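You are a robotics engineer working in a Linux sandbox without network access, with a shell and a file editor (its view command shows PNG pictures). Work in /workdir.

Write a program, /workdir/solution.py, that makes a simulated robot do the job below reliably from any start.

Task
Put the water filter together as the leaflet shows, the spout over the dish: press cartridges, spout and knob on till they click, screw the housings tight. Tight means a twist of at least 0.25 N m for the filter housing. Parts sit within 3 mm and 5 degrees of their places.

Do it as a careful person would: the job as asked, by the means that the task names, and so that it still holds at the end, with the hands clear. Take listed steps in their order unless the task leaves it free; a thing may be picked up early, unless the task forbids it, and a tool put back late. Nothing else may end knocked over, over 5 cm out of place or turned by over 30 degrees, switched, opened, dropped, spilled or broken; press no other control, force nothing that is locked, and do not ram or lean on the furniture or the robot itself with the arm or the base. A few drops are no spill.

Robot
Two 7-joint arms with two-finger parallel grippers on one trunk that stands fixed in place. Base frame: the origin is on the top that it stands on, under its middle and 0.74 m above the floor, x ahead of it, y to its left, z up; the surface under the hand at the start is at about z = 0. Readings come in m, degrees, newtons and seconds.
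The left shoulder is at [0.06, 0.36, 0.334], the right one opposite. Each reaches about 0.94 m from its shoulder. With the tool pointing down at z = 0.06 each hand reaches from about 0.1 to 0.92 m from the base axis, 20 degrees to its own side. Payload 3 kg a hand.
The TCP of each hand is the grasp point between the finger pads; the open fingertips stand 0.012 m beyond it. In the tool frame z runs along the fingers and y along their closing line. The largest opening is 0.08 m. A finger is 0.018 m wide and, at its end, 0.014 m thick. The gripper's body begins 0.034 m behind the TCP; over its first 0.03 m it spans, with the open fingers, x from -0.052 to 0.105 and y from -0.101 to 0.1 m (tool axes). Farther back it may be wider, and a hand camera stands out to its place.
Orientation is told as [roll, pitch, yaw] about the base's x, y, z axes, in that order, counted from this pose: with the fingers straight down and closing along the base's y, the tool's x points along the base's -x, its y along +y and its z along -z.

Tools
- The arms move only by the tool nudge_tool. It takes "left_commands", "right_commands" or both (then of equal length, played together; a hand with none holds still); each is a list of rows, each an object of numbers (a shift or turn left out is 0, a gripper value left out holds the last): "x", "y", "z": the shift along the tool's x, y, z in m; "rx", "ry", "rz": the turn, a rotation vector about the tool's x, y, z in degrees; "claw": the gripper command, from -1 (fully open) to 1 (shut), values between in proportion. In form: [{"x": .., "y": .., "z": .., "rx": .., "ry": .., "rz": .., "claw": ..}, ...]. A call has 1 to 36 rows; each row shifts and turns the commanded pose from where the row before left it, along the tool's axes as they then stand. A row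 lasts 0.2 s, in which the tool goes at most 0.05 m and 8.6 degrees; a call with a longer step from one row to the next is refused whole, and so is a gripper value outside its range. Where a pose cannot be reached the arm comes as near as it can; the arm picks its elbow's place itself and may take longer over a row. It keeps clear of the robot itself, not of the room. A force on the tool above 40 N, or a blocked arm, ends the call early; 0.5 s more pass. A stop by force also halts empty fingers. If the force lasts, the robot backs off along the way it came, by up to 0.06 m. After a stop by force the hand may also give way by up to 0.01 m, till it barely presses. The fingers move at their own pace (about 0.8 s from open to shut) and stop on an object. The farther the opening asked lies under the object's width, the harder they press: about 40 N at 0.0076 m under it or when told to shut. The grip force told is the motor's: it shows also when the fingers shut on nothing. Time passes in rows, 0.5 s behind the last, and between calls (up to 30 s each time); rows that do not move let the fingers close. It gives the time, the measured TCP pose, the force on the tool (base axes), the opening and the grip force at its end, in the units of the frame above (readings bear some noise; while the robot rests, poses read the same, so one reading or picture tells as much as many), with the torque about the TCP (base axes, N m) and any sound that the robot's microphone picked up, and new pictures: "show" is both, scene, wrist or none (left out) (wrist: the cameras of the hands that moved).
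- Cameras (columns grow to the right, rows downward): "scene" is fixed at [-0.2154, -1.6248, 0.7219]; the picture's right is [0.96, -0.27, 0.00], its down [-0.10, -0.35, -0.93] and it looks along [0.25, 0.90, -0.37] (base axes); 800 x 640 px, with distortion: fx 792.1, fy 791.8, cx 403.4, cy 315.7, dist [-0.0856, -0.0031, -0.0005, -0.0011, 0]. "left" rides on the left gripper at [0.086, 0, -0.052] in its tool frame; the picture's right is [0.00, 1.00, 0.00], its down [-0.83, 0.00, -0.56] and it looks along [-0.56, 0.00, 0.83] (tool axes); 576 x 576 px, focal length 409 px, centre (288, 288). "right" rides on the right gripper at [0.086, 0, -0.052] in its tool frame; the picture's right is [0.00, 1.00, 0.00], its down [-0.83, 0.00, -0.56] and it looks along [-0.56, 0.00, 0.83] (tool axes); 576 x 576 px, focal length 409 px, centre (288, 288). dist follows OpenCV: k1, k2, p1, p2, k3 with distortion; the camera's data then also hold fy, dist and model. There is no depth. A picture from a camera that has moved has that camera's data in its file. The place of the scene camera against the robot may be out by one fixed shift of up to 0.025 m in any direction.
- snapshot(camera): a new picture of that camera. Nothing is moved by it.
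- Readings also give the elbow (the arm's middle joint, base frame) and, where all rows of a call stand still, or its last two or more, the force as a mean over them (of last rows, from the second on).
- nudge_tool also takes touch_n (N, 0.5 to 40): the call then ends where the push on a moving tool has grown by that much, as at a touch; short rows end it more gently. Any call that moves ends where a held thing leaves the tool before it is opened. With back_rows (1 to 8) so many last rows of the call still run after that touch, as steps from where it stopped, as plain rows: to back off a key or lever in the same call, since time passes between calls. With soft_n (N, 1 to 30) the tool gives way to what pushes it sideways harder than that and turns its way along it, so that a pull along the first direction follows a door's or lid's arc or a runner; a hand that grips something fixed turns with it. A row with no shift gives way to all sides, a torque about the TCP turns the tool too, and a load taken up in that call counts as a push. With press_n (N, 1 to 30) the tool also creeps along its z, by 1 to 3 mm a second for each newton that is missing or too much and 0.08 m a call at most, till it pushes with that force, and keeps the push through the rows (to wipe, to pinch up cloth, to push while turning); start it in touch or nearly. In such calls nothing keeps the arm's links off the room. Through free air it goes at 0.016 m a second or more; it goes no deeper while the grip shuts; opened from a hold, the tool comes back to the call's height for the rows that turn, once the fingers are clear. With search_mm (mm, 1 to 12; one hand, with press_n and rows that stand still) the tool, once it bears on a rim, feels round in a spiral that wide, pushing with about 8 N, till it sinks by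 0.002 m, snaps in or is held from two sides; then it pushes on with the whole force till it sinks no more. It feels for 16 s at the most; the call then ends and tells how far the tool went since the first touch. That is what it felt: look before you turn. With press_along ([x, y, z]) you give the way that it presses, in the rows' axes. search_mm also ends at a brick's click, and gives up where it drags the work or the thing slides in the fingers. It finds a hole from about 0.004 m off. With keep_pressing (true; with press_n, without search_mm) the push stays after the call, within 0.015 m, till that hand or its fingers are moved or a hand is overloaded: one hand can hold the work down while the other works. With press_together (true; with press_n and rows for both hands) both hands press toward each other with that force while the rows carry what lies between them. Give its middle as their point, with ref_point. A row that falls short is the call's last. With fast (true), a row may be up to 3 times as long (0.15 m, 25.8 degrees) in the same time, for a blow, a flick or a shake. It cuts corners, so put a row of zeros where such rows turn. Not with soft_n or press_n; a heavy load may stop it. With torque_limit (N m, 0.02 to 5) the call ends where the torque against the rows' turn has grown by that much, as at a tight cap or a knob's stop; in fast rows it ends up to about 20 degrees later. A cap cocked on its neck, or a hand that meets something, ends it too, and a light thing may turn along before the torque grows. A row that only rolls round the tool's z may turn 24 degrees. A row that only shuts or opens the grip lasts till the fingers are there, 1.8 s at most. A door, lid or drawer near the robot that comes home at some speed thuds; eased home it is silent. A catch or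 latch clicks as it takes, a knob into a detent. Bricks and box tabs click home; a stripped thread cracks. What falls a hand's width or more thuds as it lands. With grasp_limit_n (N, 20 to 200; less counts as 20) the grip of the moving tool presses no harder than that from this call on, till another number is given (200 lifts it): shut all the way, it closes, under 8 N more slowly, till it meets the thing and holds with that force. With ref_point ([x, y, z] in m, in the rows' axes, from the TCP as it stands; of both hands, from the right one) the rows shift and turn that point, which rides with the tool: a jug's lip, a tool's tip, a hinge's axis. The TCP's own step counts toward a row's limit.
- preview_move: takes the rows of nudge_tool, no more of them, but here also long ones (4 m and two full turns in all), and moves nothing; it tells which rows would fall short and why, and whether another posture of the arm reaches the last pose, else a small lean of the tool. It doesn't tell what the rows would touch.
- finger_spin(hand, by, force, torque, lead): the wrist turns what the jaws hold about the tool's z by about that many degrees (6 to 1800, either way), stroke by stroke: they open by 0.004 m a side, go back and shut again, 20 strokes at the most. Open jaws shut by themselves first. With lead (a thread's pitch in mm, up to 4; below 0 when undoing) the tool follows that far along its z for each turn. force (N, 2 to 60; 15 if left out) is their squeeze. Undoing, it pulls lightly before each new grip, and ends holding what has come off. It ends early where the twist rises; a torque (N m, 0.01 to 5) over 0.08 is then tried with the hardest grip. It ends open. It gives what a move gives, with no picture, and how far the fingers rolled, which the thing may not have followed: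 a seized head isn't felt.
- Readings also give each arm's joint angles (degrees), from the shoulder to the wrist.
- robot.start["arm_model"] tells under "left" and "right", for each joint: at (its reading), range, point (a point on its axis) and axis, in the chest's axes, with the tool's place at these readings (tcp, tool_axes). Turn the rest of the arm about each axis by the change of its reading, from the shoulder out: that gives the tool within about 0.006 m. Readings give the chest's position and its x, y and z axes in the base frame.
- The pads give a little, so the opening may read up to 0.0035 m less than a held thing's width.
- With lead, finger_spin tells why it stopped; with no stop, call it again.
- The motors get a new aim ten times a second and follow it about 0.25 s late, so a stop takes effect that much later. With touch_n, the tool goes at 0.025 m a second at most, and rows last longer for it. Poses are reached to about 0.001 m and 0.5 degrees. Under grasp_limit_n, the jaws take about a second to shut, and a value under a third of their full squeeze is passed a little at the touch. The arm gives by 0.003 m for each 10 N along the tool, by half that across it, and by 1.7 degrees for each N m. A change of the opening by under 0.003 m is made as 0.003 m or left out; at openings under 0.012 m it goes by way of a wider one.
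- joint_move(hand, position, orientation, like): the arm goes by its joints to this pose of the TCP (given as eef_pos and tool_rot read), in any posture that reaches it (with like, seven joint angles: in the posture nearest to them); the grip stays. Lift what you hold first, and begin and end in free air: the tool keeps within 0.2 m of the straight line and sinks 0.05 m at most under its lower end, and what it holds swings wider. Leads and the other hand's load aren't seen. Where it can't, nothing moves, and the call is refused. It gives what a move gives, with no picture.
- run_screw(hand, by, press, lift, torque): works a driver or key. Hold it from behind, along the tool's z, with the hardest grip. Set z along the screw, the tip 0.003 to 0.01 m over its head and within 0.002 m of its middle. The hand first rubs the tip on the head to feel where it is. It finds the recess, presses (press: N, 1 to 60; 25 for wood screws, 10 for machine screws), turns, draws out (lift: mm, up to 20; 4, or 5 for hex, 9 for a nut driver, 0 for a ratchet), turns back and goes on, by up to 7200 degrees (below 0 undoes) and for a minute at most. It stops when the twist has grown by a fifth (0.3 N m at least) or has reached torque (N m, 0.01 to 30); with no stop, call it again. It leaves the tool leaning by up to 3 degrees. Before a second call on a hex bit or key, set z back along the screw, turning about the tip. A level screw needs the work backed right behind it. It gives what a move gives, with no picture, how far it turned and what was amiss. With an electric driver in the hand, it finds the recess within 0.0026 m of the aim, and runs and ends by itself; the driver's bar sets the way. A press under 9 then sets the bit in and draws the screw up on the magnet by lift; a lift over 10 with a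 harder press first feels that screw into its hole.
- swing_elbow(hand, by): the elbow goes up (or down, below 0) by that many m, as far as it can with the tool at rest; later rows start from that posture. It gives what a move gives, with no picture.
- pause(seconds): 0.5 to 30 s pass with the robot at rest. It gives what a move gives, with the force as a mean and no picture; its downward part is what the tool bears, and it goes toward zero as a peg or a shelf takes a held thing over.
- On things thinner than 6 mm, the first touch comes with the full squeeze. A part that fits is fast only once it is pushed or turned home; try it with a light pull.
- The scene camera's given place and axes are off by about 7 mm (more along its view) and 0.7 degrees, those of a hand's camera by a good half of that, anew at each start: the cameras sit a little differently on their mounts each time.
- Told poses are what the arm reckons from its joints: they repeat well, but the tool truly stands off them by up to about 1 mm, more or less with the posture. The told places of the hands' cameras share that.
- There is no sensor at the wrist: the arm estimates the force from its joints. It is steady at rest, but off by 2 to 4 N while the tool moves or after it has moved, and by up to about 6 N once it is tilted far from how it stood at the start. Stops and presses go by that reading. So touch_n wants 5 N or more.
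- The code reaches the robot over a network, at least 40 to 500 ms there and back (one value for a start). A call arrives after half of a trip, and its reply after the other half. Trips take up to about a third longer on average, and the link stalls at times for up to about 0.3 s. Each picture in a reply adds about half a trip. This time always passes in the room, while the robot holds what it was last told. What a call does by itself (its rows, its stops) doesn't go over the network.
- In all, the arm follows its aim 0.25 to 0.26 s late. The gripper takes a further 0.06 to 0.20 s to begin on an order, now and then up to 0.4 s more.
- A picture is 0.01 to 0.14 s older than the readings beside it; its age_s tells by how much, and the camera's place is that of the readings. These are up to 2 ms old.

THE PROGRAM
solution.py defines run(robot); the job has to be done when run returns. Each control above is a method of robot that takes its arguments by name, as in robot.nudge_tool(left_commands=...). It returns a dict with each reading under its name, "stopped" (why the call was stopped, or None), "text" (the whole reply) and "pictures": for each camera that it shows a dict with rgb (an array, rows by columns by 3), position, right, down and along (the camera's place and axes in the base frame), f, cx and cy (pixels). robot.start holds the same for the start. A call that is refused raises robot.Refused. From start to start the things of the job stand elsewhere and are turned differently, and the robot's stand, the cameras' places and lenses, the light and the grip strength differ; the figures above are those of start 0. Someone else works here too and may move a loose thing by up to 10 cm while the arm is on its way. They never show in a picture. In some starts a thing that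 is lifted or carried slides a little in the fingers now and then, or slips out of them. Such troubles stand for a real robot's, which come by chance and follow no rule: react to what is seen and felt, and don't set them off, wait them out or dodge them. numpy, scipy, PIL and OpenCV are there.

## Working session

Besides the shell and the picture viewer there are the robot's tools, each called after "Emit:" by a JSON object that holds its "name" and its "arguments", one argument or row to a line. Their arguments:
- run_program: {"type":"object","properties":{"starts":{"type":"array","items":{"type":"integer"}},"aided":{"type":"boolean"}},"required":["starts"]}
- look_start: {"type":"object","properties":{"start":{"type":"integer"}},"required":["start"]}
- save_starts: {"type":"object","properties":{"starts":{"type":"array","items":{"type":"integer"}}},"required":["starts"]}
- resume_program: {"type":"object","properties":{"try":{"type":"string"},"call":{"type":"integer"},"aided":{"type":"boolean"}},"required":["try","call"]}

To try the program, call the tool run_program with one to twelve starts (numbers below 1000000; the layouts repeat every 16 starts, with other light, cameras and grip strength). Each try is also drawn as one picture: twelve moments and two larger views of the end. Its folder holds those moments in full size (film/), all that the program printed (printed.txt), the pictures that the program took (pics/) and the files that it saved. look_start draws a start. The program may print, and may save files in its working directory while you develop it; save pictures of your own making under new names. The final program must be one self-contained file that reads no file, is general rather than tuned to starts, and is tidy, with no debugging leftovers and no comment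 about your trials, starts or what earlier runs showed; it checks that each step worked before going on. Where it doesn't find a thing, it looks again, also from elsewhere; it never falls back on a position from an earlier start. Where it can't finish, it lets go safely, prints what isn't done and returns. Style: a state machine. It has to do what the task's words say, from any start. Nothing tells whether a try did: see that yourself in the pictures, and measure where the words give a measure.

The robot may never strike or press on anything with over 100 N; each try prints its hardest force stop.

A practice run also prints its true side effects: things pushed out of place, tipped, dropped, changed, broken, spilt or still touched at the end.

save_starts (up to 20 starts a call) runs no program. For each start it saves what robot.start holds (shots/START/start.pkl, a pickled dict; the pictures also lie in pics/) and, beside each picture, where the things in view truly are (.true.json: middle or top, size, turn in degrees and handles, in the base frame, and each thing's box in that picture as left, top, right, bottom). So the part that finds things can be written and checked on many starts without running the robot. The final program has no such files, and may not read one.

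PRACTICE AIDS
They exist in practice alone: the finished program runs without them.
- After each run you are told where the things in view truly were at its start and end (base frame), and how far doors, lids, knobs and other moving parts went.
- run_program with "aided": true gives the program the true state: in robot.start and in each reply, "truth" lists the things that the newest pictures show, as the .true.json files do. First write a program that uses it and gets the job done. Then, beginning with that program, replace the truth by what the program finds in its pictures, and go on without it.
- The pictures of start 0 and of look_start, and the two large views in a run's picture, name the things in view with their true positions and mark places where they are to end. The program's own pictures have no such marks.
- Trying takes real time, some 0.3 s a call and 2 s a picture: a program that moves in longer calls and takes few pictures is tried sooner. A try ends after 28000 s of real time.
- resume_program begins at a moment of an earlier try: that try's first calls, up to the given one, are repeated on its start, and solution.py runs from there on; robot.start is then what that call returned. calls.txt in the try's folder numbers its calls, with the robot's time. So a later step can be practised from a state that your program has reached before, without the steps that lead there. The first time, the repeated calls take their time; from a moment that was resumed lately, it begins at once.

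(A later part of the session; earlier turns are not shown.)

```bash
cd /workdir; cat src/50_finding.py; cat src/55_world.py
```

```text
# ---------------------------------------------------------------------------
# Finding things.
# ---------------------------------------------------------------------------
BARE_TABLE, BARE_DECK, KNOWN = range(3)


def brightness(view, hidden):
    """How much brighter each pixel is than the table round it, as a logarithm."""
    grey = view.channel(GREY)
    table = np.where(hidden, np.median(grey[~hidden]) if not hidden.all() else 128, grey)
    small = cv2.resize(np.clip(table, 0, 255).astype(np.uint8), None, fx=0.125, fy=0.125, interpolation=cv2.INTER_AREA)
    window = 2 * int(np.clip(0.012 * view.focal / origin(view.pose)[2], 8, 30)) + 1
    around = cv2.medianBlur(np.pad(small, window, "reflect"), window)[window:-window, window:-window]
    return np.log((grey + 8) / (cv2.resize(around.astype(np.float32), grey.shape[::-1]) + 8))


def cue_map(view, cue, ground):
    """How much each pixel looks like a thing of the given look, from 0 to 1."""
    red, green, blue = np.moveaxis(view.balanced / (view.channel(GREY)[..., None] + 10), -1, 0)
    tint = np.maximum(np.maximum(red, green), blue) - np.minimum(np.minimum(red, green), blue)
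    if cue == "red":
        return ramp(red - np.maximum(green, blue), 0.3, 0.6)
    if cue == "green":
        return ramp(green - np.maximum(red, blue), 0.12, 0.3)
    if cue == "blue":
        return ramp(blue - red, 0.25, 0.45) * ramp(blue - green, 0.05, 0.15)
    if cue == "wood":
        return ramp(green - blue, 0.12, 0.25) * ramp(red - green, 0.6, 0.45) * ramp(red - green, 0, 0.1)
    plain = ramp(tint, 0.4, 0.25)
    if cue == "white":
        bright = ramp(brightness(view, ground != BARE_TABLE), 0.15, 0.35)
        return np.where(ground == BARE_DECK, ramp(red - blue, 0.02, 0.05), bright) * plain
    if cue == "black":
        return ramp(brightness(view, ground != BARE_TABLE), -0.2, -0.5) * plain
    return view.channel(RIPPLE) / 100 * plain


def ground_map(view, solids, base):
    """What each pixel would show with nothing there but the known solids."""
    ground = np.where(view.paint(solids, 3), KNOWN, BARE_TABLE).astype(np.uint8)
    if base is not None:
        marks = [mark.placed(base) for mark in DECK_MARKS] + [solid for solid in solids if solid.high[2] > DECK + 0.001]
        ground[view.paint([DECK_TOP.placed(base)]) > view.paint(marks, 3)] = BARE_DECK
    ground[view.finger_mask > 0] = KNOWN
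    return ground


class Search:
    """Looks for a shape in the pixels that the known solids leave bare."""

    def __init__(self, shape, views, solids, base=None, cell=0.003):
        self.shape, self.views, self.cell = shape, views, cell
        self.grounds = [ground_map(view, solids, base) for view in views]
        self.cues = [cue_map(view, shape.cue, ground).astype(np.float32) for view, ground in zip(views, self.grounds)]
        self.border, self.layers = int(0.36 / cell), {}

    def layer(self, region, height):
        """A map of the level plane at that height: how well the views agree that the shape's look is there."""
        if (region, height) not in self.layers:
            left, right, near, far = region
            size = math.ceil((far - near) / self.cell), math.ceil((right - left) / self.cell)
            plane = np.array([[0, self.cell, left], [self.cell, 0, near], [0, 0, height], [0, 0, 1]])
            total = 0
            for view, cue, ground in zip(self.views, self.cues, self.grounds):
                lens = np.array([[view.focal, 0, view.centre[0]], [0, view.focal, view.centre[1]], [0, 0, 1]])
                warp, bare = lens @ invert(view.pose)[:3] @ plane, ground <= (BARE_DECK if height > DECK else BARE_TABLE)
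                pair = cv2.warpPerspective(np.dstack([cue * bare, bare]), warp, size,
                                           flags=cv2.INTER_LINEAR | cv2.WARP_INVERSE_MAP)
                rows, columns = np.indices(pair.shape[:2])
                depth = warp[2, 0] * columns + warp[2, 1] * rows + warp[2, 2]
                total = total + pair * (depth > 0.03)[..., None]
            self.layers[region, height] = np.pad(total[..., 0] / (total[..., 1] + 0.1), self.border)
        return self.layers[region, height]

    def peaks(self, region, bed, lie, headings, count):
        inside, outside = self.shape.probes(lie)
        weights = np.repeat(np.float32([1 / len(inside), -1 / len(outside)]), [len(inside), len(outside)])
        points = carry(bed, np.vstack([inside, outside]))
        layers = [self.layer(region, round(z / 0.008) * 0.008) for z in points[:, 2]]
        best = np.full(np.array(layers[0].shape) - 2 * self.border, -1, np.float32)
        best_heading = np.zeros_like(best)
        for heading in headings:
            score = np.zeros_like(best)
            cells = np.round(carry(turn(2, heading), points)[:, :2] / self.cell).astype(int) + self.border
            for layer, (i, j), weight in zip(layers, cells, weights):
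                score += weight * layer[i:i + best.shape[0], j:j + best.shape[1]]
            best_heading[score > best] = heading
            best = np.maximum(best, score)
        for _ in range(count):
            i, j = np.unravel_index(best.argmax(), best.shape)
            place = shift(region[0] + i * self.cell, region[2] + j * self.cell)
            yield float(best[i, j]), place @ turn(2, best_heading[i, j]) @ bed @ lie
            cv2.circle(best, (int(j), int(i)), int(0.025 / self.cell), -1, -1)

    def guesses(self, region, beds, count):
        """The likeliest poses in the region (x from, to, y from, to), so many for each way to lie on each bed."""
        found = [peak for bed in beds for lie in self.shape.lies for peak in self.peaks(region, bed, *lie, count)]
        return [pose for score, pose in sorted(found, key=lambda peak: -peak[0]) if score > 0.25]

    def likeness(self, pose, solids):
        """From 0 to 2: how far the outline, on bare ground, runs along edges and parts the shape's look from the rest."""
        score = total = 0
        for view, cue, ground in zip(self.views, self.cues, self.grounds):
            _, pixels, normals, creased = visible_outline(view, self.shape, pose, solids)
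            scale = view.focal / length(origin(pose) - origin(view.pose))
            edges = find_edges(view, self.shape, pose, solids, max(2.0, 1.5 * self.shape.tolerance * scale))
            parted = sample(cue, pixels - 0.0024 * scale * normals) - sample(cue, pixels + 0.006 * scale * normals)
            bare = ~creased & (sample(ground, pixels) <= BARE_DECK)
            score += (edges.borne(self.shape.tolerance * scale) + parted)[bare].sum()
            total += bare.sum()
        return score / (total + len(self.shape.outline(np.array([0.2, 0.2, 0.3]))[0]) / 2)


def calibrate(views, base, solids):
    """Fits the base's pose and the cameras' errors to the base's edges. Returns the pose and the share borne out."""
    cameras = list({view.camera: None for view in views})
    rough = not all(camera.calibrated for camera in cameras)
    freedom = np.array([0.1, 0.1, 1e-5, 1e-5, 1e-5, 0.3] + ([0.005] * 3 + [0.01] * 3) * len(cameras))
    motion, start = np.zeros(len(freedom)), base
    for k, camera in enumerate(cameras, 1):
        motion[6 * k:6 * k + 6] = [*origin(camera.error), *turn_between(np.eye(4), camera.error)]
    for reach in (40, 40, 12, 5, 3, 2, 2) if rough else (10, 6, 4, 3, 2, 2):
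        matrix = np.diag(1 / freedom ** 2)
        pull, borne, total = -matrix @ motion, 0, 0
        blockers = solids + [solid.placed(base) for solid in BASE.solids]
        for view in views:
            slip = best_slip(view, BASE, base, reach) if reach > 10 else np.zeros(2)
            edges = find_edges(view, BASE, base, blockers, 4 if reach > 10 else reach, slip)
            if len(edges.points) < (110 if reach > 10 else 40):
                continue
            k = cameras.index(view.camera) + 1
            rows = np.zeros((len(edges.points), len(motion)))
            rows[:, :6], rows[:, 6 * k:6 * k + 6] = edges.rows(base), -edges.rows(view.pose)
            weights = edges.weights(reach) / (4 if reach <= 10 else 100)
            matrix += rows.T @ (rows * weights[:, None])
            pull += rows.T @ (edges.offsets * weights)
            borne, total = borne + edges.borne().sum(), total + len(edges.points)
        motion += np.linalg.solve(matrix, pull)
        base = start @ small_motion(motion[:6])
        for k, camera in enumerate(cameras, 1):
            camera.error = small_motion(motion[6 * k:6 * k + 6])
    for camera in cameras:
        camera.calibrated = True
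    return base, borne / max(total, 100)
# ---------------------------------------------------------------------------
# What is known of the table.
# ---------------------------------------------------------------------------
# How far a fit may shift (m) and turn (rad) a thing.
NEARLY_FIXED = (0.001, 0.001, 0.001, 0.001, 0.001, 0.003)
ON_ITS_SUPPORT = (0.01, 0.01, 1e-5, 1e-4, 1e-4, 0.3)
ANY_WAY = (0.01, 0.01, 0.008, 0.2, 0.2, 0.3)
IN_HAND = (0.004, 0.002, 0.004, 0.02, 0.1, 0.02)
ON_A_SEAT = (0.003, 0.003, 0.006, 0.03, 0.03, 0.1)
# The planes that a part may lie on where it is on the base, or leans against it.
BEDS = [shift(z=height) @ turn(axis, slope) for height in (0.015, DECK, 0.045)
        for axis, slope in [(0, 0), *itertools.product((0, 1), (-30, -15, 15, 30))]]
# The likeness from which a part counts as found, and from which the search ends.
LIKELY, SURE = 0.55, 1.45


@dataclass(eq=False)
class Seat:
    """A part's place on the base.

    The part is lowered from hover above the height where it is let go, and has
    passed every rim that it could stick on once it is less than entered above it.
    """
    step: int
    shape: Shape
    place: tuple
    hover: float
    entered: float
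    let_go: float = 0.0


def seats(cartridges):
    """The seats in the leaflet's order, given the cartridge for each neck."""
    return ([Seat(1, RING, (*neck, DECK), 0.03, 0.002, 0.0195) for neck in NECKS]
            + [Seat(2, shape, (*neck, DECK), 0.04, 0.0145) for shape, neck in zip(cartridges, NECKS)]
            + [Seat(3, HOUSING, (*neck, 0.038), 0.095, 0.0115) for neck in NECKS]
            + [Seat(4, DISH, (*RECESS, 0.022), 0.045, 0.004), Seat(5, SPOUT, (*SPOUT_POST, DECK), 0.04, 0.012),
               Seat(6, KNOB, (*KNOB_POST, DECK), 0.035, 0.008)])


def upright(pose):
    return pose[2, 2] > 0.8


def respun(pose):
    """A round part's pose, turned about its axis so that its -x points up as far as it can."""
    return pose if abs(pose[2, 2]) > 0.95 else pose @ spin(2, math.atan2(-pose[2, 1], -pose[2, 0]))


def laid_flat(shape, pose):
    """The nearest pose in which a part rests on the bare table."""
    lies = [lie for lie, _ in shape.lies]
    if shape is not SPOUT:
        pose, lies = respun(pose), lies + [shape.flipped]
    lie = max(lies, key=lambda lie: lie[2, :3] @ pose[2, :3])
    change = pose @ invert(lie)
    flat = spin(2, math.atan2(change[1, 0] - change[0, 1], change[0, 0] + change[1, 1])) @ lie
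    return moved(flat, (carry(pose, shape.middle[None]) - carry(flat, shape.middle[None]))[0] * [1, 1, 0])


def other_hooks(pose):
    """The poses that a spout with its stem in the same place may have as well."""
    flat = not differ(pose, laid_flat(SPOUT, pose), 0.002, 2) and not upright(pose)
    return list(pose @ turn(2, np.array([180]) if flat else np.arange(15, 360, 15)))


class Thing:
    """Its pose is None while it isn't known where it is; seat is set once it is fitted."""

    def __init__(self, shape):
        self.shape, self.seat, self.set_aside = shape, None, 0
        self.put(None)

    def put(self, pose):
        self.pose = pose
        self.solids = [] if pose is None else [solid.placed(pose) for solid in self.shape.solids]

    @property
    def middle(self):
        return carry(self.pose, self.shape.middle[None])[0]


def colours_at(view, points):
    return np.stack([sample(view.balanced[..., i], view.project(points)) for i in range(3)], -1)


def surface(view, shape, pose, solids, heights):
    """The colours on the flank of a round part at these heights, or None where they aren't in view."""
    eye = carry(invert(pose), origin(view.pose)[None])[0]
    z, angle = grid(heights, math.atan2(eye[1], eye[0]) + np.radians(np.arange(-45, 46, 1.5)))
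    points = carry(pose, np.stack([shape.radius * np.cos(angle), shape.radius * np.sin(angle), z], -1))
    if np.hypot(*eye[:2]) < 0.55 * length(eye - shape.middle) or not view.shows(points, solids).all():
        return None
    return np.log(colours_at(view, points) + 10).reshape(len(heights), -1, 3).mean(0)


def band_evidence(view, shape, pose, solids):
    """Above zero where the wide band, which marks the open end, is at the foot."""
    zone = np.arange(0.011, 0.015 if shape is HOUSING else 0.0175, 0.001)
    strips = [surface(view, shape, pose, solids, heights)
              for heights in (zone, zone + 0.012, shape.height - zone, shape.height - zone - 0.012)]
    if any(strip is None for strip in strips):
        return 0.0
    if shape is HOUSING:
        foot, head = ((a - b).mean(0) @ shape.mix for a, b in (strips[:2], strips[2:]))
        return float(np.clip((foot - head) / 0.1, -1, 1))
    ribs = [strip.mean(1) - cv2.GaussianBlur(strip.mean(1), (1, 0), 0, sigmaY=4).ravel() for strip in strips]
    foot, head = (((a - b) ** 2).mean() for a, b in (ribs[:2], ribs[2:]))
    return float((foot - head) / (foot + head + 2e-5))


def face_evidence(view, shape, pose, solids):
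    """Above zero where the end in view is as it should be: slots in a dish's head, a hole in the others' foot."""
    eye = carry(invert(pose), origin(view.pose)[None])[0]
    head = eye[2] > 0
    x, y, z = grid(np.linspace(-0.8, 0.8, 17), np.linspace(-0.8, 0.8, 17), [shape.height * head])
    x, y, z = (column[np.hypot(x, y) < 0.81] for column in (x, y, z))
    points, out = carry(pose, np.stack([x * shape.radius, y * shape.radius, z], -1)), np.hypot(x, y)
    if unit(eye - z[0] * UP)[2] * (1 if head else -1) < 0.5 or not view.shows(points, solids).all():
        return 0.0
    colours = np.log(colours_at(view, points) + 10)
    if shape is HOUSING:
        smooth = np.stack([x ** 0, x, y, x * x, x * y, y * y], -1)
        uneven = np.abs(colours - smooth @ np.linalg.lstsq(smooth, colours, rcond=None)[0])
        marked = (np.median(uneven.mean(1)) - 0.025) / 0.015
    elif shape is DISH:
        marked = colours[out < 0.66].mean(1).std() / 0.06 - 1
    else:
        marked = (colours[(out > 0.5) & (out < 0.7)].mean() - colours[out < 0.21].mean()) / 0.1 - 1
    return float(np.clip(marked, -1, 1)) * (1 if head == (shape is DISH) else -1)


def match_grille(view, pose, pixel=0.0005):
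    """How well the slots of a dish near this pose show in the picture, and their shift and turn in its frame."""
    if unit(carry(invert(pose), origin(view.pose)[None])[0] - DISH.height * UP)[2] < 0.35:
        return 0.0, None, None
    steps = pixel * np.arange(-76, 77)
    y, x, z = grid(steps, steps, [DISH.height])
    pixels = view.project(carry(pose, np.stack([x, y, z], -1)))
    face = np.log(sample(view.channel(GREY), pixels) + 10).reshape(len(steps), -1)
    face = cv2.GaussianBlur(face, (0, 0), 5) - face
    found = []
    for heading in range(0, 180, 4):
        pattern = np.zeros((83, 83), np.float32)
        cv2.fillPoly(pattern, [np.round(16 * (carry(turn(2, heading), slot)[:, :2] / pixel + 41)).astype(np.int32)
                               for slot in GRILLE.slots], 1, shift=4)
        pattern = cv2.GaussianBlur(pattern, (0, 0), 1) - cv2.GaussianBlur(pattern, (0, 0), 5)
        _, score, _, (column, row) = cv2.minMaxLoc(cv2.matchTemplate(face, pattern, cv2.TM_CCOEFF_NORMED))
        found.append((score, shift(steps[column + 41], steps[row + 41]), turn(2, heading)))
    return max(found, key=lambda entry: entry[0])


def locate(shape, pose, views, solids, freedom, frame=None, search=0.006):
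    """Like fit, but a dish is also fitted by its slots where they show."""
    found = [fit(shape, pose, views, solids, freedom, frame, search)]
    for view in views[:3] if shape is DISH else ():
        score, offset, heading = match_grille(view, pose)
        if score > 0.5:
            slotted, support = fit(GRILLE, pose @ offset @ heading, views, solids, freedom, frame, 0.0015)
            found.append((slotted @ invert(heading), support))
            break
    return max(found, key=lambda entry: entry[1] - 0.15 * (entry is found[0]))


class World:
    def __init__(self):
        self.base, self.leaflet, self.rest = Thing(BASE), Thing(LEAFLET), Thing(REST)
        self.parts = [Thing(shape) for shape in [RING] * 3 + [HOUSING] * 3 + [KNOB] + CARTRIDGES + [DISH, SPOUT]]
        self.things = [self.base, self.leaflet, self.rest] + self.parts
        self.seats = seats(CARTRIDGES)

    def solids(self, *without):
        return TRUNK + [solid for thing in self.things if thing not in without for solid in thing.solids]

    def bounds(self):
        """The table, the wall behind it, and the work places to either side, whose things aren't looked at."""
        if self.base.pose is None:
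            return [TABLE]
        x, y, _ = self.base.middle
        return [TABLE, box((x + 0.37, 2), (-2, 2), (0, 2)),
                box((-0.1, 1), (y + 0.68, 2), (0, 0.3)), box((-0.1, 1), (-2, y - 0.68), (0, 0.3))]

    def loose(self):
        return [part for part in self.parts if part.seat is None and part.pose is not None]

    def open_seats(self):
        return [seat for seat in self.seats if all(part.seat is not seat for part in self.parts)]

    def seats_for(self, part):
        """The open seats that take the part, the nearest first."""
        return sorted((seat for seat in self.open_seats() if seat.shape is part.shape),
                      key=lambda seat: length(origin(self.seat_pose(seat)) - part.middle))

    def seat_pose(self, seat):
        return self.base.pose @ shift(*seat.place)

    def stuck_on(self, part):
        """The open seat that the part rests on without being fitted, or None. A ring must be round its neck."""
        if part.shape is RING and carry(part.pose, circle(0, 0, 0, RING.radius))[:, 2].max() > NECK_TOP - 0.0015:
            return None
        seat = self.seats_for(part)[0]
        off_centre = length((origin(self.seat_pose(seat)) - origin(part.pose))[:2])
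        return seat if upright(part.pose) and off_centre < 0.006 else None

    def due(self):
        """The loose parts of the first step that isn't finished."""
        step = self.open_seats()[0].step
        return [part for part in self.loose() if self.seats_for(part)[0].step == step]

    def ghosts(self, part):
        """The solids of all parts that may be fitted before this one, at their seats."""
        last = self.seats_for(part)[0].step if part else self.seats[-1].step
        return [solid.placed(self.seat_pose(seat)) for seat in self.open_seats()
                if seat.step <= last and not (part and self.seats_for(part) == [seat]) for solid in seat.shape.solids]

    def fit(self, thing, pose, views, freedom=ON_ITS_SUPPORT, search=0.006):
        """Fits the thing to the nearest views that show it. Returns the pose and the share borne out."""
        others = self.solids(thing)
        corners = carry(pose, np.vstack([solid.corners for solid in thing.shape.solids]))
        worth = [view.shows(corners, []).mean() / length(origin(view.pose) - corners.mean(0)) for view in views]
        best = [views[i] for i in np.argsort(worth)[::-1][:6] if worth[i] > 0]
        return locate(thing.shape, pose, best, others, freedom, search=search)

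    def overlap(self, part, pose):
        """How deep the part would stand in other things."""
        return -clearance(self.solids(part) + [TABLE], carry_balls(pose, part.shape.balls)).min()

    def rested(self, part, pose):
        """The pose, leaning from this one, in which the part lies lowest on what is under it."""
        middle = carry(pose, part.shape.middle[None])[0]
        roll, pitch, height = grid(np.arange(-42, 43, 6), np.arange(-42, 43, 6), np.arange(0.004, 0.07, 0.002))
        poses = moved(turn(0, roll) @ turn(1, pitch) @ moved(pose, -middle), middle * [1, 1, 0] + height[:, None] * UP)
        depths = -clearance(self.solids(part) + [TABLE], carry_balls(poses, part.shape.balls), 0.0).min(-1)
        return poses[np.argmin(height + 5 * depths + 5e-5 * np.hypot(roll, pitch))]

    def refit(self, thing, pose, views):
        """Fits the thing on its support or on the bare table; where it fits poorly, also from places round about."""
        found = [self.fit(thing, pose, views)]
        if thing in self.parts:
            flat = laid_flat(thing.shape, pose)
            if np.abs(flat - pose)[2, 2:].sum() > 0.001 and self.overlap(thing, flat) < 0.004:
                found.append(self.fit(thing, flat, views))
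        starts = list(moved(pose, circle(0, 0, 0, 0.006, 6))) if found[0][1] < 0.6 else []
        if found[0][1] < 0.85 and abs(pose[2, 2]) < 0.3 and thing.shape in CARTRIDGES + [HOUSING]:
            starts += [pose @ shift(z=along) for along in (-0.018, -0.009, 0.009, 0.018)]
            if thing.shape is HOUSING:
                starts += [pose @ shift(z=along) @ HOUSING.flipped for along in (-0.008, 0, 0.008)]
        found += [self.fit(thing, start, views, search=0.004) for start in starts]
        best = max(found, key=lambda entry: entry[1] + 0.05 * (entry is found[0]))
        return self.rehook(thing, best, views, ON_ITS_SUPPORT) if thing.shape is SPOUT else best

    def rehook(self, spout, found, views, freedom):
        """Turns a fitted spout about its stem where more edges speak for its hook there, and fewer against it."""
        def evidence(pose, support):
            shown = sum(len(visible_outline(view, SPOUT, pose, self.solids(spout))[0]) for view in views)
            return (support - 0.25) * shown

        deepest = max(self.overlap(spout, found[0]), 0) + 0.004
        others = [self.fit(spout, start, views, freedom, 0.004) for start in other_hooks(found[0])
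                  if self.overlap(spout, start) < deepest]
        best = max(others, key=lambda entry: evidence(*entry), default=found)
        return best if best[1] > found[1] + 0.03 and evidence(*best) > 1.1 * evidence(*found) else found

    def settle(self, thing, pose, views):
        """Fits the thing flat on its support; where it can't lie so, or hardly looks so, also raised and leaning."""
        flat, support = self.refit(thing, pose, views)
        room = thing not in self.parts or self.overlap(thing, flat) < 0.004
        if room and (support > (0.8 if thing.shape is RING else 0.5) or thing not in self.parts):
            return flat, support
        starts = [moved(flat, rise * UP) for rise in (0, 0.006)]
        if thing.shape is RING:
            starts += [moved(turn(2, heading) @ RING.leaning(25), origin(pose)) for heading in range(0, 360, 45)]
            starts.append(moved(pose, (NECK_TOP - DECK) * UP))
        found = [self.fit(thing, start, views, ANY_WAY) for start in starts]
        for start in [pose, flat, *moved(pose, circle(0, 0, 0, 0.008, 6))]:
            found.append(self.fit(thing, self.rested(thing, start), views, ANY_WAY))
        free, _ = max(found, key=lambda entry: entry[1])
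        found += [self.fit(thing, start, views, ANY_WAY) for start in (free, self.rested(thing, free))]
        free, better = max(found, key=lambda entry: entry[1] - 20 * max(self.overlap(thing, entry[0]) - 0.004, 0))
        sunk = max(0, -clearance([TABLE], carry_balls(free, thing.shape.balls)).min())
        return (moved(free, sunk * UP), better) if not room or better > support + 0.15 else (flat, support)

    def sits(self, part, views):
        """Whether the pictures show a fitted part on its seat."""
        found = self.fit(part, part.pose, views, ON_A_SEAT)
        pose, support = self.rehook(part, found, views, ON_A_SEAT) if part.shape is SPOUT else found
        return support > 0.3 and not differ(pose, part.pose, 0.003, 4.5)

    def orient(self, part, views):
        """Turns the model of a round part end for end where the pictures show it so. Returns the evidence."""
        if part.shape in (RING, SPOUT):
            return 1.0
        tests = [band_evidence] * (part.shape.height > 0.05) + [face_evidence]
        others = self.solids(part)
        votes = [(test(view, part.shape, part.pose, others), length(origin(view.pose) - part.middle))
                 for view in views for test in tests]
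        evidence = sum(vote * (0.4 / distance) ** 2 for vote, distance in votes)
        if evidence < -0.2:
            part.put(self.fit(part, part.pose @ part.shape.flipped, views)[0])
        return evidence

    def find_base(self, views):
        """Finds the base, and with it how the cameras sit."""
        for guess in Search(BASE, views, TRUNK, cell=0.005).guesses((0.15, 0.7, -0.45, 0.45), [UPRIGHT], 1):
            pose, support = calibrate(views, guess, TRUNK)
            self.base.put(pose if support > 0.3 else None)

    def read_labels(self, views):
        """Gives each neck the cartridge that has its label's colour."""
        colours = []
        for x, y in LABELS:
            spots = grid(x + np.array([-0.004, 0.004]), y + np.linspace(-0.018, 0.018, 5), [DECK])
            points = carry(self.base.pose, np.stack(spots, -1))
            colours.append(np.median(np.vstack(
                [colours_at(view, points[view.shows(points, self.solids(self.base))]) for view in views]), 0))
        order = max(itertools.permutations(CARTRIDGES), key=lambda shapes: sum(
            colour @ shape.mix for colour, shape in zip(colours, shapes)))
        self.seats = seats(order)

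    def search(self, views):
        """Looks for the things whose place isn't known."""
        for thing in self.things[1:]:
            if thing.pose is None and thing in self.parts and thing.shape is not RING:
                self.look_on_seats(thing, views)
            if thing.pose is None:
                self.look_for(thing, views)

    def look_on_seats(self, part, views):
        """Finds a part that has fallen onto a seat. A dish that lies flat in its recess is fitted by that."""
        free = [seat for seat in self.open_seats() if seat.shape is part.shape]
        leans = [UPRIGHT] + other_hooks(UPRIGHT) * (part.shape is SPOUT)
        if part.shape in CARTRIDGES:
            leans += [turn(2, heading) @ turn(1, lean) for lean, step in ((5, 60), (13, 30))
                      for heading in range(0, 360, step)]
        starts = [self.seat_pose(seat) @ shift(z=0.7 * seat.entered) @ lean for seat in free for lean in leans]
        found = [self.fit(part, start, views, ON_A_SEAT) for start in starts
                 if any(view.shows(carry(start, part.shape.balls[:, :3]), []).all() for view in views)]
        pose, support = max(found, key=lambda entry: entry[1], default=(None, 0))
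        if support > (0.55 if part.shape in (SPOUT, HOUSING) else 0.68):
            part.put(pose)
            if self.orient(part, views) > 0 and part.shape is DISH:
                part.seat = None if differ(pose, self.seat_pose(free[0]), 0.003, 4) else free[0]

    def look_for(self, thing, views):
        """Looks on the table, and for a part also on the base and leaning against it."""
        (x, y, _), solids = origin(self.base.pose), self.solids()
        hiding = [solid for solid in solids if thing.shape is not SPOUT or solid.high[2] > 0.012]
        search = Search(thing.shape, views, hiding, self.base.pose)
        on_table = search.guesses((x - 0.45, x + 0.36, y - 0.5, y + 0.62), [UPRIGHT], 3)
        if thing not in self.parts:
            pose, support = self.refit(thing, on_table[0], views) if on_table else (None, 0)
            return thing.put(pose if support > 0.35 else None)

        def merit(pose):
            raised_up = differ(pose, laid_flat(thing.shape, pose), 0.001, 1)
            return search.likeness(pose, solids) - 40 * max(self.overlap(thing, pose) - 0.005, 0) - 0.05 * raised_up

        found = [self.settle(thing, pose, views) for pose in self.with_room(thing, on_table)[:3]]
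        if all(merit(pose) < SURE for pose, _ in found):
            near_base = self.with_room(thing, search.guesses((x - 0.15, x + 0.15, y - 0.28, y + 0.28), BEDS, 1))
            free = [self.fit(thing, pose, views, ANY_WAY, 0.009)[0] for pose in near_base[:8]]
            for pose in sorted(free, key=merit)[-1:]:
                found += [self.fit(thing, pose, views, ANY_WAY), self.settle(thing, pose, views)]
        self.debug = [(merit(pose), pose) for pose, _ in found]
        likely = [pose for pose, support in found if support > 0.28 and merit(pose) > LIKELY]
        if likely:
            thing.put(max(likely, key=merit))
            self.orient(thing, views)

    def with_room(self, part, poses):
        return [pose for pose in poses if self.overlap(part, pose) < 0.014]
```

```bash
cd /workdir; cat /tmp/f0.txt /tmp/f1.txt; cat dev/fs.py; cat dev/ep.py; cat dev/ep.sh
```

```text
032_start48 65s low 0.80 dish 
032_start50 74s low 0.98 dish 
032_start53 65s low 0.88 dish spout 4mm 0deg
032_start56 63s low 0.81 dish 
032_start59 67s low 0.98 dish 
032_start61 60s low 0.87 dish 
035_start80 64s low 0.86 dish 
035_start82 70s low 0.91 dish 
035_start84 61s low 0.74 dish 
032_start49 62s low 0.88 dish 
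032_start51 56s low 0.90 dish 
032_start55 56s low 0.79 dish 
032_start58 58s low 0.99 dish 
032_start60 62s low 0.81 dish 
032_start63 70s low 0.83 dish 
035_start81 62s low 0.91 dish 
035_start83 55s low 0.91 dish 
035_start86 57s low 0.94 dish 
035_start88 60s low 0.84 dish 
# fs.py k/m [filter]: replays the first survey of the recorded aided runs and compares with the truth
import sys; sys.path.insert(0,'/workdir/dev')
from ep import *
k,m=map(int,sys.argv[1].split('/')); flt=sys.argv[2] if len(sys.argv)>2 else '03[2-9]'
runs=[d.split('/')[-1] for d in sorted(glob.glob('/workdir/runs/0*')) if re.search(flt,d) and os.path.exists(d+'/view020.pkl')]
for r in runs[k::m]:
    cams={'left':Camera(),'right':Camera()}; views=[]; T={}
    for n in range(1,21):
        d=pickle.load(open(rundir(r)+'/view%03d.pkl'%n,'rb'))
        if d['state']!='survey': break
        p=dict(d['pic']); p['rgb']=cv2.imdecode(p['rgb'],cv2.IMREAD_COLOR); views.append(View(p,cams[d['hand']],d['tool'],d['width']))
        for x in d['truth'] or []: T[x['name'],tuple(np.round(x['centre'],2))]=x
    if not T: continue
    t=time.time(); W=World(); W.find_base(views[:14]); merits={}
    _l=World.look_for
    def lf(self,th,v):
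        _l(self,th,v)
        if th in self.parts: merits[th]=sorted([m for m,_ in self.debug])[::-1]
    World.look_for=lf; W.search(views[:14]); World.look_for=_l; dt=time.time()-t
    W.base.put(calibrate(views,W.base.pose,W.solids(W.base))[0]); out=[]; low=(9,'')
    for th in W.things[1:]:
        n=th.shape.name
        if th.pose is None: out.append(n+' LOST %s'%np.round(merits.get(th,[]),2)); continue
        th.put(W.settle(th,th.pose,views)[0]); C=[x for x in T.values() if x['name']==NAMES.get(n,n)]
        if th not in W.parts: continue
        if th not in merits: out.append(n+' ON SEAT'); continue
        low=min(low,(merits[th][0],n[:5])); x=min(C,key=lambda x:length(th.middle-np.array(x['centre']))); e=length(th.middle-np.array(x['centre']))*1000
        dtilt=abs(math.degrees(math.acos(np.clip(th.pose[2,2],-1,1)))-x.get('tilt',0))
        if e>3.5 or dtilt>6: out.append('%s %.0fmm %.0fdeg'%(n,e,dtilt))
    print(r,'%.0fs'%dt,'low %.2f %s'%low,' | '.join(out),flush=True)
# ep.py [filter] : replays look-again episodes through World.search and compares with the truth
import sys; sys.path.insert(0,'/workdir/dev')
from rv import *
import time,re
NAMES={'white cartridge':'sediment cartridge','black cartridge':'carbon cartridge','green cartridge':'mineral cartridge','housing':'filter housing','dish':'drip dish','knob':'tap knob'}
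def replay(r,miss,ns):
    V=[getview(r,n) for n in ns]; W=V[0][1]; views=[v[0] for v in V]
    cams={}
    t=time.time(); W.search(views); out=[]
    for i in miss:
        th=W.things[i]; name=NAMES.get(th.shape.name,th.shape.name)
        T={tuple(x['centre']):x for v in views for x in (v.d['truth'] or []) if x['name']==name}.values()
        others=[o.middle for o in W.things if o is not th and o.shape is th.shape and o.pose is not None]
        T=[x for x in T if all(length(np.array(x['centre'])-m)>0.012 for m in others)]
        if th.pose is None: out.append((th.shape.name,'NONE' if T else 'unseen',0,T[:1],None)); continue
        if not T: out.append((th.shape.name,'GHOST',0,[],th.pose)); continue
        x=min(T,key=lambda x: length(np.array(x['centre'])-th.middle)); e=length(np.array(x['centre'])-th.middle)
        tilt=math.degrees(math.acos(np.clip(th.pose[2,2],-1,1))); dt=abs(tilt-x.get('tilt',0))
        out.append((th.shape.name,'ok' if e<0.005 and dt<10 else 'OFF','%.0fmm tilt %.0f sup %.2f ov %.0f'%(e*1000,tilt,W.fit(th,th.pose,views,search=0.002)[1],1000*W.overlap(th,th.pose)),[x],th.pose))
    return W,views,out,time.time()-t
if __name__=='__main__':
    E=pickle.load(open('/workdir/dev/episodes.pkl','rb')); W0=World(); k,m=map(int,sys.argv[1].split('/')); flt=sys.argv[2] if len(sys.argv)>2 else ''
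    E=[e for e in E if re.search(flt,e[0]+':%d '%e[2][0]+' '.join(W0.things[i].shape.name for i in e[1]))]
    for e in E[k::m]:
        W,views,out,dt=replay(*e)
        for name,verdict,info,T,pose in out: print(verdict,e[0],e[2][0],name,'m',' '.join('%.2f'%m for m,_ in getattr(W,'debug',[])),'|',info,[(x['centre'],x.get('tilt',0)) for x in T],'%.0fs'%dt,flush=True)
cd /workdir; (OMP_NUM_THREADS=1 python3 dev/ep.py 0/2 "$1" > /tmp/ep0.txt 2>&1 & OMP_NUM_THREADS=1 python3 dev/ep.py 1/2 "$1" > /tmp/ep1.txt 2>&1; wait)
cat /tmp/ep0.txt /tmp/ep1.txt | sort > /tmp/ep.txt; grep -v "^ok\|^unseen" /tmp/ep.txt | cut -c1-150; cut -d' ' -f1 /tmp/ep.txt | uniq -c
```

```bash
cd /workdir; cat src/70_job.py
```

```text
# ---------------------------------------------------------------------------
# The job, as a state machine. Each state is a method that returns the next state.
# ---------------------------------------------------------------------------
class State(Enum):
    SURVEY = auto()
    CHOOSE = auto()
    APPROACH = auto()
    GRASP = auto()
    PUSH = auto()
    TAMP = auto()
    CARRY = auto()
    ALIGN = auto()
    SET_DOWN = auto()
    FIT = auto()
    PRESS = auto()
    SCREW = auto()
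    RELEASE = auto()
    CHECK = auto()
    REVIEW = auto()
    LOOK_AGAIN = auto()
    RECOVER = auto()
    LEAVE = auto()
    END = auto()


MOST_SETBACKS, MOST_PLANS = 40, 120
TIGHT, LEAST_TURN = 0.5, 720
# Where the left camera stops to see the whole table (x, y, z, heading, lean); the right one mirrors it.
SURVEY_STOPS = ((0.30, 0.62, 0.50, 40, 42), (0.45, 0.36, 0.52, 0, 34), (0.38, 0.22, 0.50, -10, 52),
                (0.27, 0.08, 0.48, -60, 34), (0.42, 0.06, 0.52, -90, 34), (0.38, -0.10, 0.50, -20, 34),
                (0.40, 0.0, 0.50, 40, 34))


def survey_pose(side, x, y, z, heading, lean):
    rotation = turn(2, side * heading) @ turn(1, lean) @ TOOL_DOWN
    return moved(rotation, [x, side * y, z] - origin(rotation @ Camera.MOUNT))


class Job:
    def __init__(self, robot):
        self.robot, self.world = robot, World()
        self.arms = [Arm(robot, hand) for hand in ("left", "right")]
        self.planner = Planner(self.world, self.arms)
        self.arm = self.plan = self.hold = self.place = self.goal = self.missing = self.last_seen = None
        self.setbacks = self.plans = self.dead_ends = 0
        self.replans = self.failed_tries = 0

    def run(self):
        state = State.SURVEY
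        while state is not State.END:
            try:
                state = getattr(self, state.name.lower())()
            except Exception as trouble:
                state = self.setback(trouble, State.END if state is State.LEAVE else State.RECOVER)
            if self.setbacks > MOST_SETBACKS and state is not State.END:
                state = State.LEAVE
        for seat in self.world.open_seats():
            print(f"Not done: a {seat.shape.name} isn't fitted.")

    def setback(self, trouble, state):
        self.setbacks += 1
        print(f"Setback: {trouble}")
        return state

    # Moving and looking.

    def send_home(self, arm):
        if arm.parked:
            return
        self.arm = arm
        route = self.planner.way_home(arm)
        arm.stuck = True
        if route:
            arm.follow(route)
        else:
            arm.go(in_the_open(arm.pose, LEVELS[-2]))
            arm.hop(arm.easiest(arm.park))
        arm.stuck = False

    def call_on(self, arm):
        """Gives the table to this arm."""
        for other in self.arms:
            if other is not arm:
                self.send_home(other)
        self.arm = arm

    def start_out(self, arm, goal, route, width=None):
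        self.call_on(arm)
        self.goal = goal
        if width is not None:
            arm.grip(width)
        arm.follow(route, goal)

    def look_at(self, point, distance, count, leans=(0, 17, 34), arms=None):
        """Pictures of a point from several sides."""
        views = []
        for _ in range(count):
            found = self.planner.viewpoint(arms or self.arms, point, distance, leans, views)
            if found:
                self.start_out(*found)
                views.append(self.arm.look())
        return views

    def sweep(self, offset):
        """Pictures of the whole table from high above it."""
        views = []
        for arm in self.arms:
            self.call_on(arm)
            self.send_home(arm)
            arm.grip(0.08)
            relief = find_hop(arm, arm.pose, arm.posture, arm.park, arm.park, hand_balls(0.08), self.planner.solids())
            if relief and arm.chain.strain(arm.posture) > 1.0:
                arm.follow(relief)
            for stop in SURVEY_STOPS:
                arm.travel(line(arm.pose, moved(survey_pose(arm.side, *stop), offset), 0.045), exactly=False)
                views.append(arm.look())
        return views

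    def miss(self, part, place):
        """Gives up the part's known pose, to look for it round the place."""
        self.missing, self.last_seen, part.seat = part, place, None
        part.put(None)
        return State.LOOK_AGAIN

    def lose(self, part, trouble):
        return self.setback(f"the {part.shape.name} {trouble}", self.miss(part, part.middle))

    # The states.

    def survey(self):
        """Finds the base, the cameras' errors and all that is loose."""
        world, first = self.world, self.world.base.pose is None
        if first:
            for arm in self.arms:
                arm.go(raised(arm.pose, arm.park[2, 3]), 0.045)
        views = self.sweep(0.03 * np.array([0, (self.dead_ends + 1) % 3 - 1, 0]))
        if first:
            world.find_base(views)
            if world.base.pose is None:
                return self.dead_end("the base isn't found")
        for thing in world.things[1:]:
            if thing.seat is None:
                thing.put(None)
        world.search(views)
        if first:
            world.read_labels(views)
            for arm in self.arms[::-1]:
                views += self.look_at(carry(world.base.pose, np.array([[0, 0.03, DECK]]))[0], 0.22, 3, (0,), [arm])
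            world.base.put(calibrate(views, world.base.pose, world.solids(world.base))[0])
            for thing in world.things[1:]:
                if thing.pose is not None:
                    thing.put(world.settle(thing, thing.pose, views)[0])
        return State.CHOOSE

    def dead_end(self, trouble):
        self.dead_ends += 1
        self.planner.failures.clear()
        return self.setback(trouble, State.SURVEY if self.dead_ends < 4 else State.LEAVE)

    def choose(self):
        world = self.world
        self.plans += 1
        if self.plans > MOST_PLANS:
            return State.LEAVE
        if not world.open_seats():
            return State.REVIEW
        if not world.due():
            return self.dead_end(f"no {world.open_seats()[0].shape.name} is found")
        self.plan = self.planner.next_plan()
        if self.plan is None:
            return self.dead_end(f"there is no way to the {world.due()[0].shape.name}")
        return State.TAMP if isinstance(self.plan, Tamp) else State.APPROACH

    def approach(self):
        """Brings the hand over the part and makes sure that it still lies as planned."""
        plan, world = self.plan, self.world
        arm, part = plan.arm, plan.part
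        self.start_out(arm, plan.tool, plan.route, plan.opening)
        if isinstance(plan, Transfer) and not arm.in_reach(plan.onward.legs[0]):
            raise Halt("the way on is out of reach")
        view, planned = arm.look(), part.pose
        pose, support = world.refit(part, planned, [view])
        found_again = part is self.missing and length(part.middle - self.last_seen) < 0.004
        if support < 0.3 and not found_again or self.replans > 3:
            self.replans = 0
            self.planner.note_failure(arm, plan.tool)
            return self.lose(part, "isn't where it was")
        if support >= 0.3:
            part.put(pose)
            world.orient(part, [view])
        self.goal = part.pose @ invert(planned) @ plan.tool
        self.replans += 1
        if differ(self.goal, plan.tool, 0.006 * self.replans, 6 * self.replans):
            return State.CHOOSE
        self.replans = 0
        arm.go(moved(self.goal, APPROACH * UP))
        if arm.feel(self.goal) > 0.003:
            raise Halt("the fingers met something")
        return State.PUSH if isinstance(plan, Push) else State.GRASP

    def grasp(self):
        arm, plan = self.arm, self.plan
        arm.grip(0)
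        if not arm.holds(plan.grip.width):
            raise Halt(f"the {plan.part.shape.name} isn't in the fingers")
        self.hold, self.place, self.failed_tries, arm.clicked = plan.grip.tool, plan.part.pose, 0, False
        if plan.part.shape is HOUSING and plan.target.seat and plan.target.seat is self.world.stuck_on(plan.part):
            self.place = self.world.seat_pose(plan.target.seat)
            return State.SCREW
        arm.go(moved(self.goal, APPROACH * UP), 0.015)
        return State.CARRY

    def push(self):
        arm, plan = self.arm, self.plan
        start, way = origin(arm.pose), unit(plan.offset)
        plan.part.set_aside += 1
        arm.feel(moved(self.goal, plan.offset), force=15)
        place = plan.part.middle + origin(arm.pose) - start
        arm.go(moved(arm.pose, -0.008 * way))
        arm.rise(APPROACH)
        return self.miss(plan.part, place)

    def tamp(self):
        arm, plan = self.plan.arm, self.plan
        self.start_out(arm, plan.tool, plan.route, plan.opening)
        arm.go(plan.tool)
        arm.feel(moved(plan.tool, -0.028 * UP), 0.003, 12)
        arm.go(moved(plan.tool, 0.03 * UP))
        plan.part.seat = plan.seat
        plan.part.put(self.world.seat_pose(plan.seat))
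        return State.CHECK

    def carry(self):
        """Brings the part over its target; where that keeps going wrong, over the table, to be taken anew."""
        arm, plan, planner = self.arm, self.plan, self.planner
        solids = planner.solids(plan.part)
        wanted = [] if self.failed_tries > (2 if plan.target.seat else 5) else [plan.target]
        fallbacks = [] if self.failed_tries > 5 else planner.fallbacks(plan.part, solids)
        for target in itertools.chain(wanted, fallbacks):
            costs = planner.placings(arm, plan.part, self.hold, plan.grip, target, solids)
            found = planner.carry_route(arm, plan.part, self.hold, plan.grip, target, costs, solids)
            if found:
                plan.target, (self.place, route) = target, found
                self.goal = self.place @ self.hold
                arm.follow(route, self.goal)
                return State.ALIGN
        planner.note_failure(arm, plan.tool)
        self.put_down_here()
        return self.lose(plan.part, "can't be carried on")

    def align(self):
        """Sees how the part sits in the fingers, and where its seat is in the same picture."""
        arm, part, seat, world = self.arm, self.plan.part, self.plan.target.seat, self.world
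        if not arm.holds(self.plan.grip.width):
            raise Halt(f"the {part.shape.name} has left the fingers")
        view, planned = arm.look(), self.goal
        pose, support = locate(part.shape, arm.pose @ invert(self.hold), [view], [], IN_HAND, arm.pose)
        if support > 0.3:
            self.hold = invert(pose) @ arm.pose
        self.goal = self.place @ self.hold
        if differ(self.goal, planned, 0.012, 8):
            return self.setback(f"the {part.shape.name} has slid in the fingers", State.CARRY)
        if seat is None:
            return State.SET_DOWN
        blockers = world.solids(part) + [solid.placed(pose) for solid in part.shape.solids]
        base, support = fit(BASE, world.base.pose, [view], blockers, NEARLY_FIXED, search=0.003)
        if support > 0.4:
            self.goal = moved(self.goal, origin(base @ shift(*seat.place)) - origin(world.seat_pose(seat)))
        return State.FIT

    def set_down(self):
        """An early touch is tried again elsewhere; if it comes there too, the part hangs lower than it seems."""
        arm, part = self.arm, self.plan.part
        arm.go(moved(self.goal, self.plan.target.hover * UP))
        if self.lower(0.02, -0.006) > 0.008 and not self.failed_tries:
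            raise Halt("the place isn't free")
        part.set_aside += upright(part.pose) == upright(self.place)
        part.put(self.place)
        arm.grip(max(self.plan.grip.width + 0.004, 0.012), 1.6)  # The part stops rocking between the fingers.
        self.let_go()
        return State.CHECK

    def lower(self, near, last):
        """Lowers the held part till it touches or is so far above its goal, slowly once near. Returns its height."""
        if self.arm.feel(moved(self.goal, near * UP), 0.004, 6) < 0.002:
            self.arm.feel(moved(self.goal, last * UP), 0.0015, 6)
        return self.height()

    def height(self):
        """How far the held part still is above its goal."""
        return self.arm.pose[2, 3] - self.goal[2, 3]

    def put_down_here(self):
        self.arm.feel(moved(self.arm.pose, -self.arm.pose[2, 3] * UP))
        self.plan.part.put(self.arm.pose @ invert(self.hold))
        self.let_go()

    def let_go(self):
        self.hold = None
        self.arm.grip(release_width(self.plan.grip))
        self.arm.go(backed(self.arm.pose, RETREAT), 0.015)

    def fit(self):
        """Lowers the part onto its seat, feeling for the way in where it stays on a rim."""
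        arm, shape, seat = self.arm, self.plan.part.shape, self.plan.target.seat
        arm.go(moved(self.goal, seat.hover * UP))
        if self.lower(0.025, 0 if shape is RING else -0.002) > seat.entered and shape is not RING:
            arm.press(10, search_mm=4)
        if shape not in (RING, HOUSING, DISH):
            return State.PRESS
        if self.height() > seat.entered:
            raise Halt(f"the {shape.name} doesn't go onto its seat")
        return State.SCREW if shape is HOUSING else State.RELEASE

    def press(self):
        """Presses harder and harder till the part clicks; with more than a steady push only past the rims."""
        arm = self.arm
        for force in (15, 22, 30, 30):
            if not arm.clicked:
                arm.press(force)
        for step in (0.0008, 0.0016, 0.003):
            if not arm.clicked and self.height() < self.plan.target.seat.entered:
                arm.feel(moved(arm.pose, -0.024 * UP), step, 40)
        if not arm.clicked:
            raise Halt(f"the {self.plan.part.shape.name} doesn't click")
        return State.RELEASE

    def screw(self):
        """Screws the housing down tight. One that gets tight too soon, or not at all, is taken off again."""
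        arm, start, turned, tight = self.arm, self.height(), 0, False
        for _ in range(3):
            if not tight:
                more, tight = arm.twist(1100, TIGHT)
                turned += more
        if tight and turned > LEAST_TURN and start - self.height() > 0.003:
            return State.RELEASE
        arm.twist(-1400, 2 * TIGHT)
        raise Halt("the housing doesn't screw down")

    def release(self):
        part, seat = self.plan.part, self.plan.target.seat
        part.seat = seat
        part.put(moved(self.place, -seat.let_go * UP))
        self.let_go()
        return State.CHECK

    def check(self):
        """Looks whether the part stays where it was let go."""
        part, world = self.plan.part, self.world
        if part.seat and part.shape not in (RING, DISH):
            if world.sits(part, [self.arm.look()]) or world.sits(part, self.look_at(part.middle, 0.25, 2)):
                return State.CHOOSE
            return self.lose(part, "doesn't stay on its seat")
        pose, support = world.settle(part, part.pose, [self.arm.look()])
        if support < 0.3:
            return self.lose(part, "isn't where it was put")
        if part.seat and length(origin(pose) - origin(part.pose)) < 0.003 and pose[2, 2] > 0.996:
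            return State.CHOOSE
        part.put(pose)
        if part.seat:
            part.seat = None
            return self.setback(f"the {part.shape.name} isn't on its seat", State.CHOOSE)
        return State.CHOOSE

    def review(self):
        """Looks whether the parts that a hand could have knocked off are still in their places."""
        world = self.world
        views = self.look_at(carry(world.base.pose, np.array([[*RECESS, 0.06]]))[0], 0.3, 3, (0, 17))
        for part in world.parts:
            if views and part.shape in (DISH, SPOUT, KNOB) and not world.sits(part, views):
                return self.lose(part, "has left its seat")
        return State.LEAVE

    def look_again(self):
        """Looks for what is missing where it was last seen; if it seems to be well off from there, once more there."""
        part, place = self.missing, self.last_seen
        for _ in range(2):
            part.put(None)
            views = self.look_at(place, 0.34, 4)
            if views:
                self.world.search(views)
            if part.pose is None:
                return State.SURVEY
            if part.seat or length((part.middle - place)[:2]) < 0.1:
                break
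            place = part.middle
        return State.CHOOSE

    def recover(self):
        """Draws the hand back after a move that went wrong."""
        arm = self.arm
        if self.goal is not None:
            self.planner.note_failure(arm, self.goal)
        self.goal = None
        if self.hold is not None and arm.holds(self.plan.grip.width):
            if arm.clicked and self.plan.target.seat:
                return State.RELEASE
            self.failed_tries += 1
            arm.feel(raised(arm.pose, (self.place @ self.hold)[2, 3] + self.plan.target.hover), force=30)
            return State.CARRY
        dropped, self.hold = self.hold, None
        if self.plan and arm is self.plan.arm:
            arm.grip(self.plan.opening)
        arm.feel(raised(arm.pose, min(arm.pose[2, 3] + APPROACH, 0.25)), force=30)
        if self.plan is None or self.plan.part.pose is None:
            return State.SURVEY
        if dropped is not None:
            self.plan.part.put(arm.pose @ invert(dropped))
        if self.plan.part.seat or length(origin(arm.pose) - self.plan.part.middle) > 0.15:
            return State.CHOOSE
        return self.miss(self.plan.part, self.plan.part.middle * [1, 1, 0])

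    def leave(self):
        """Puts down what is still held and takes both hands away."""
        if self.hold is not None:
            self.put_down_here()
        for arm in self.arms:
            self.send_home(arm)
        return State.END


def run(robot):
    Job(robot).run()
```

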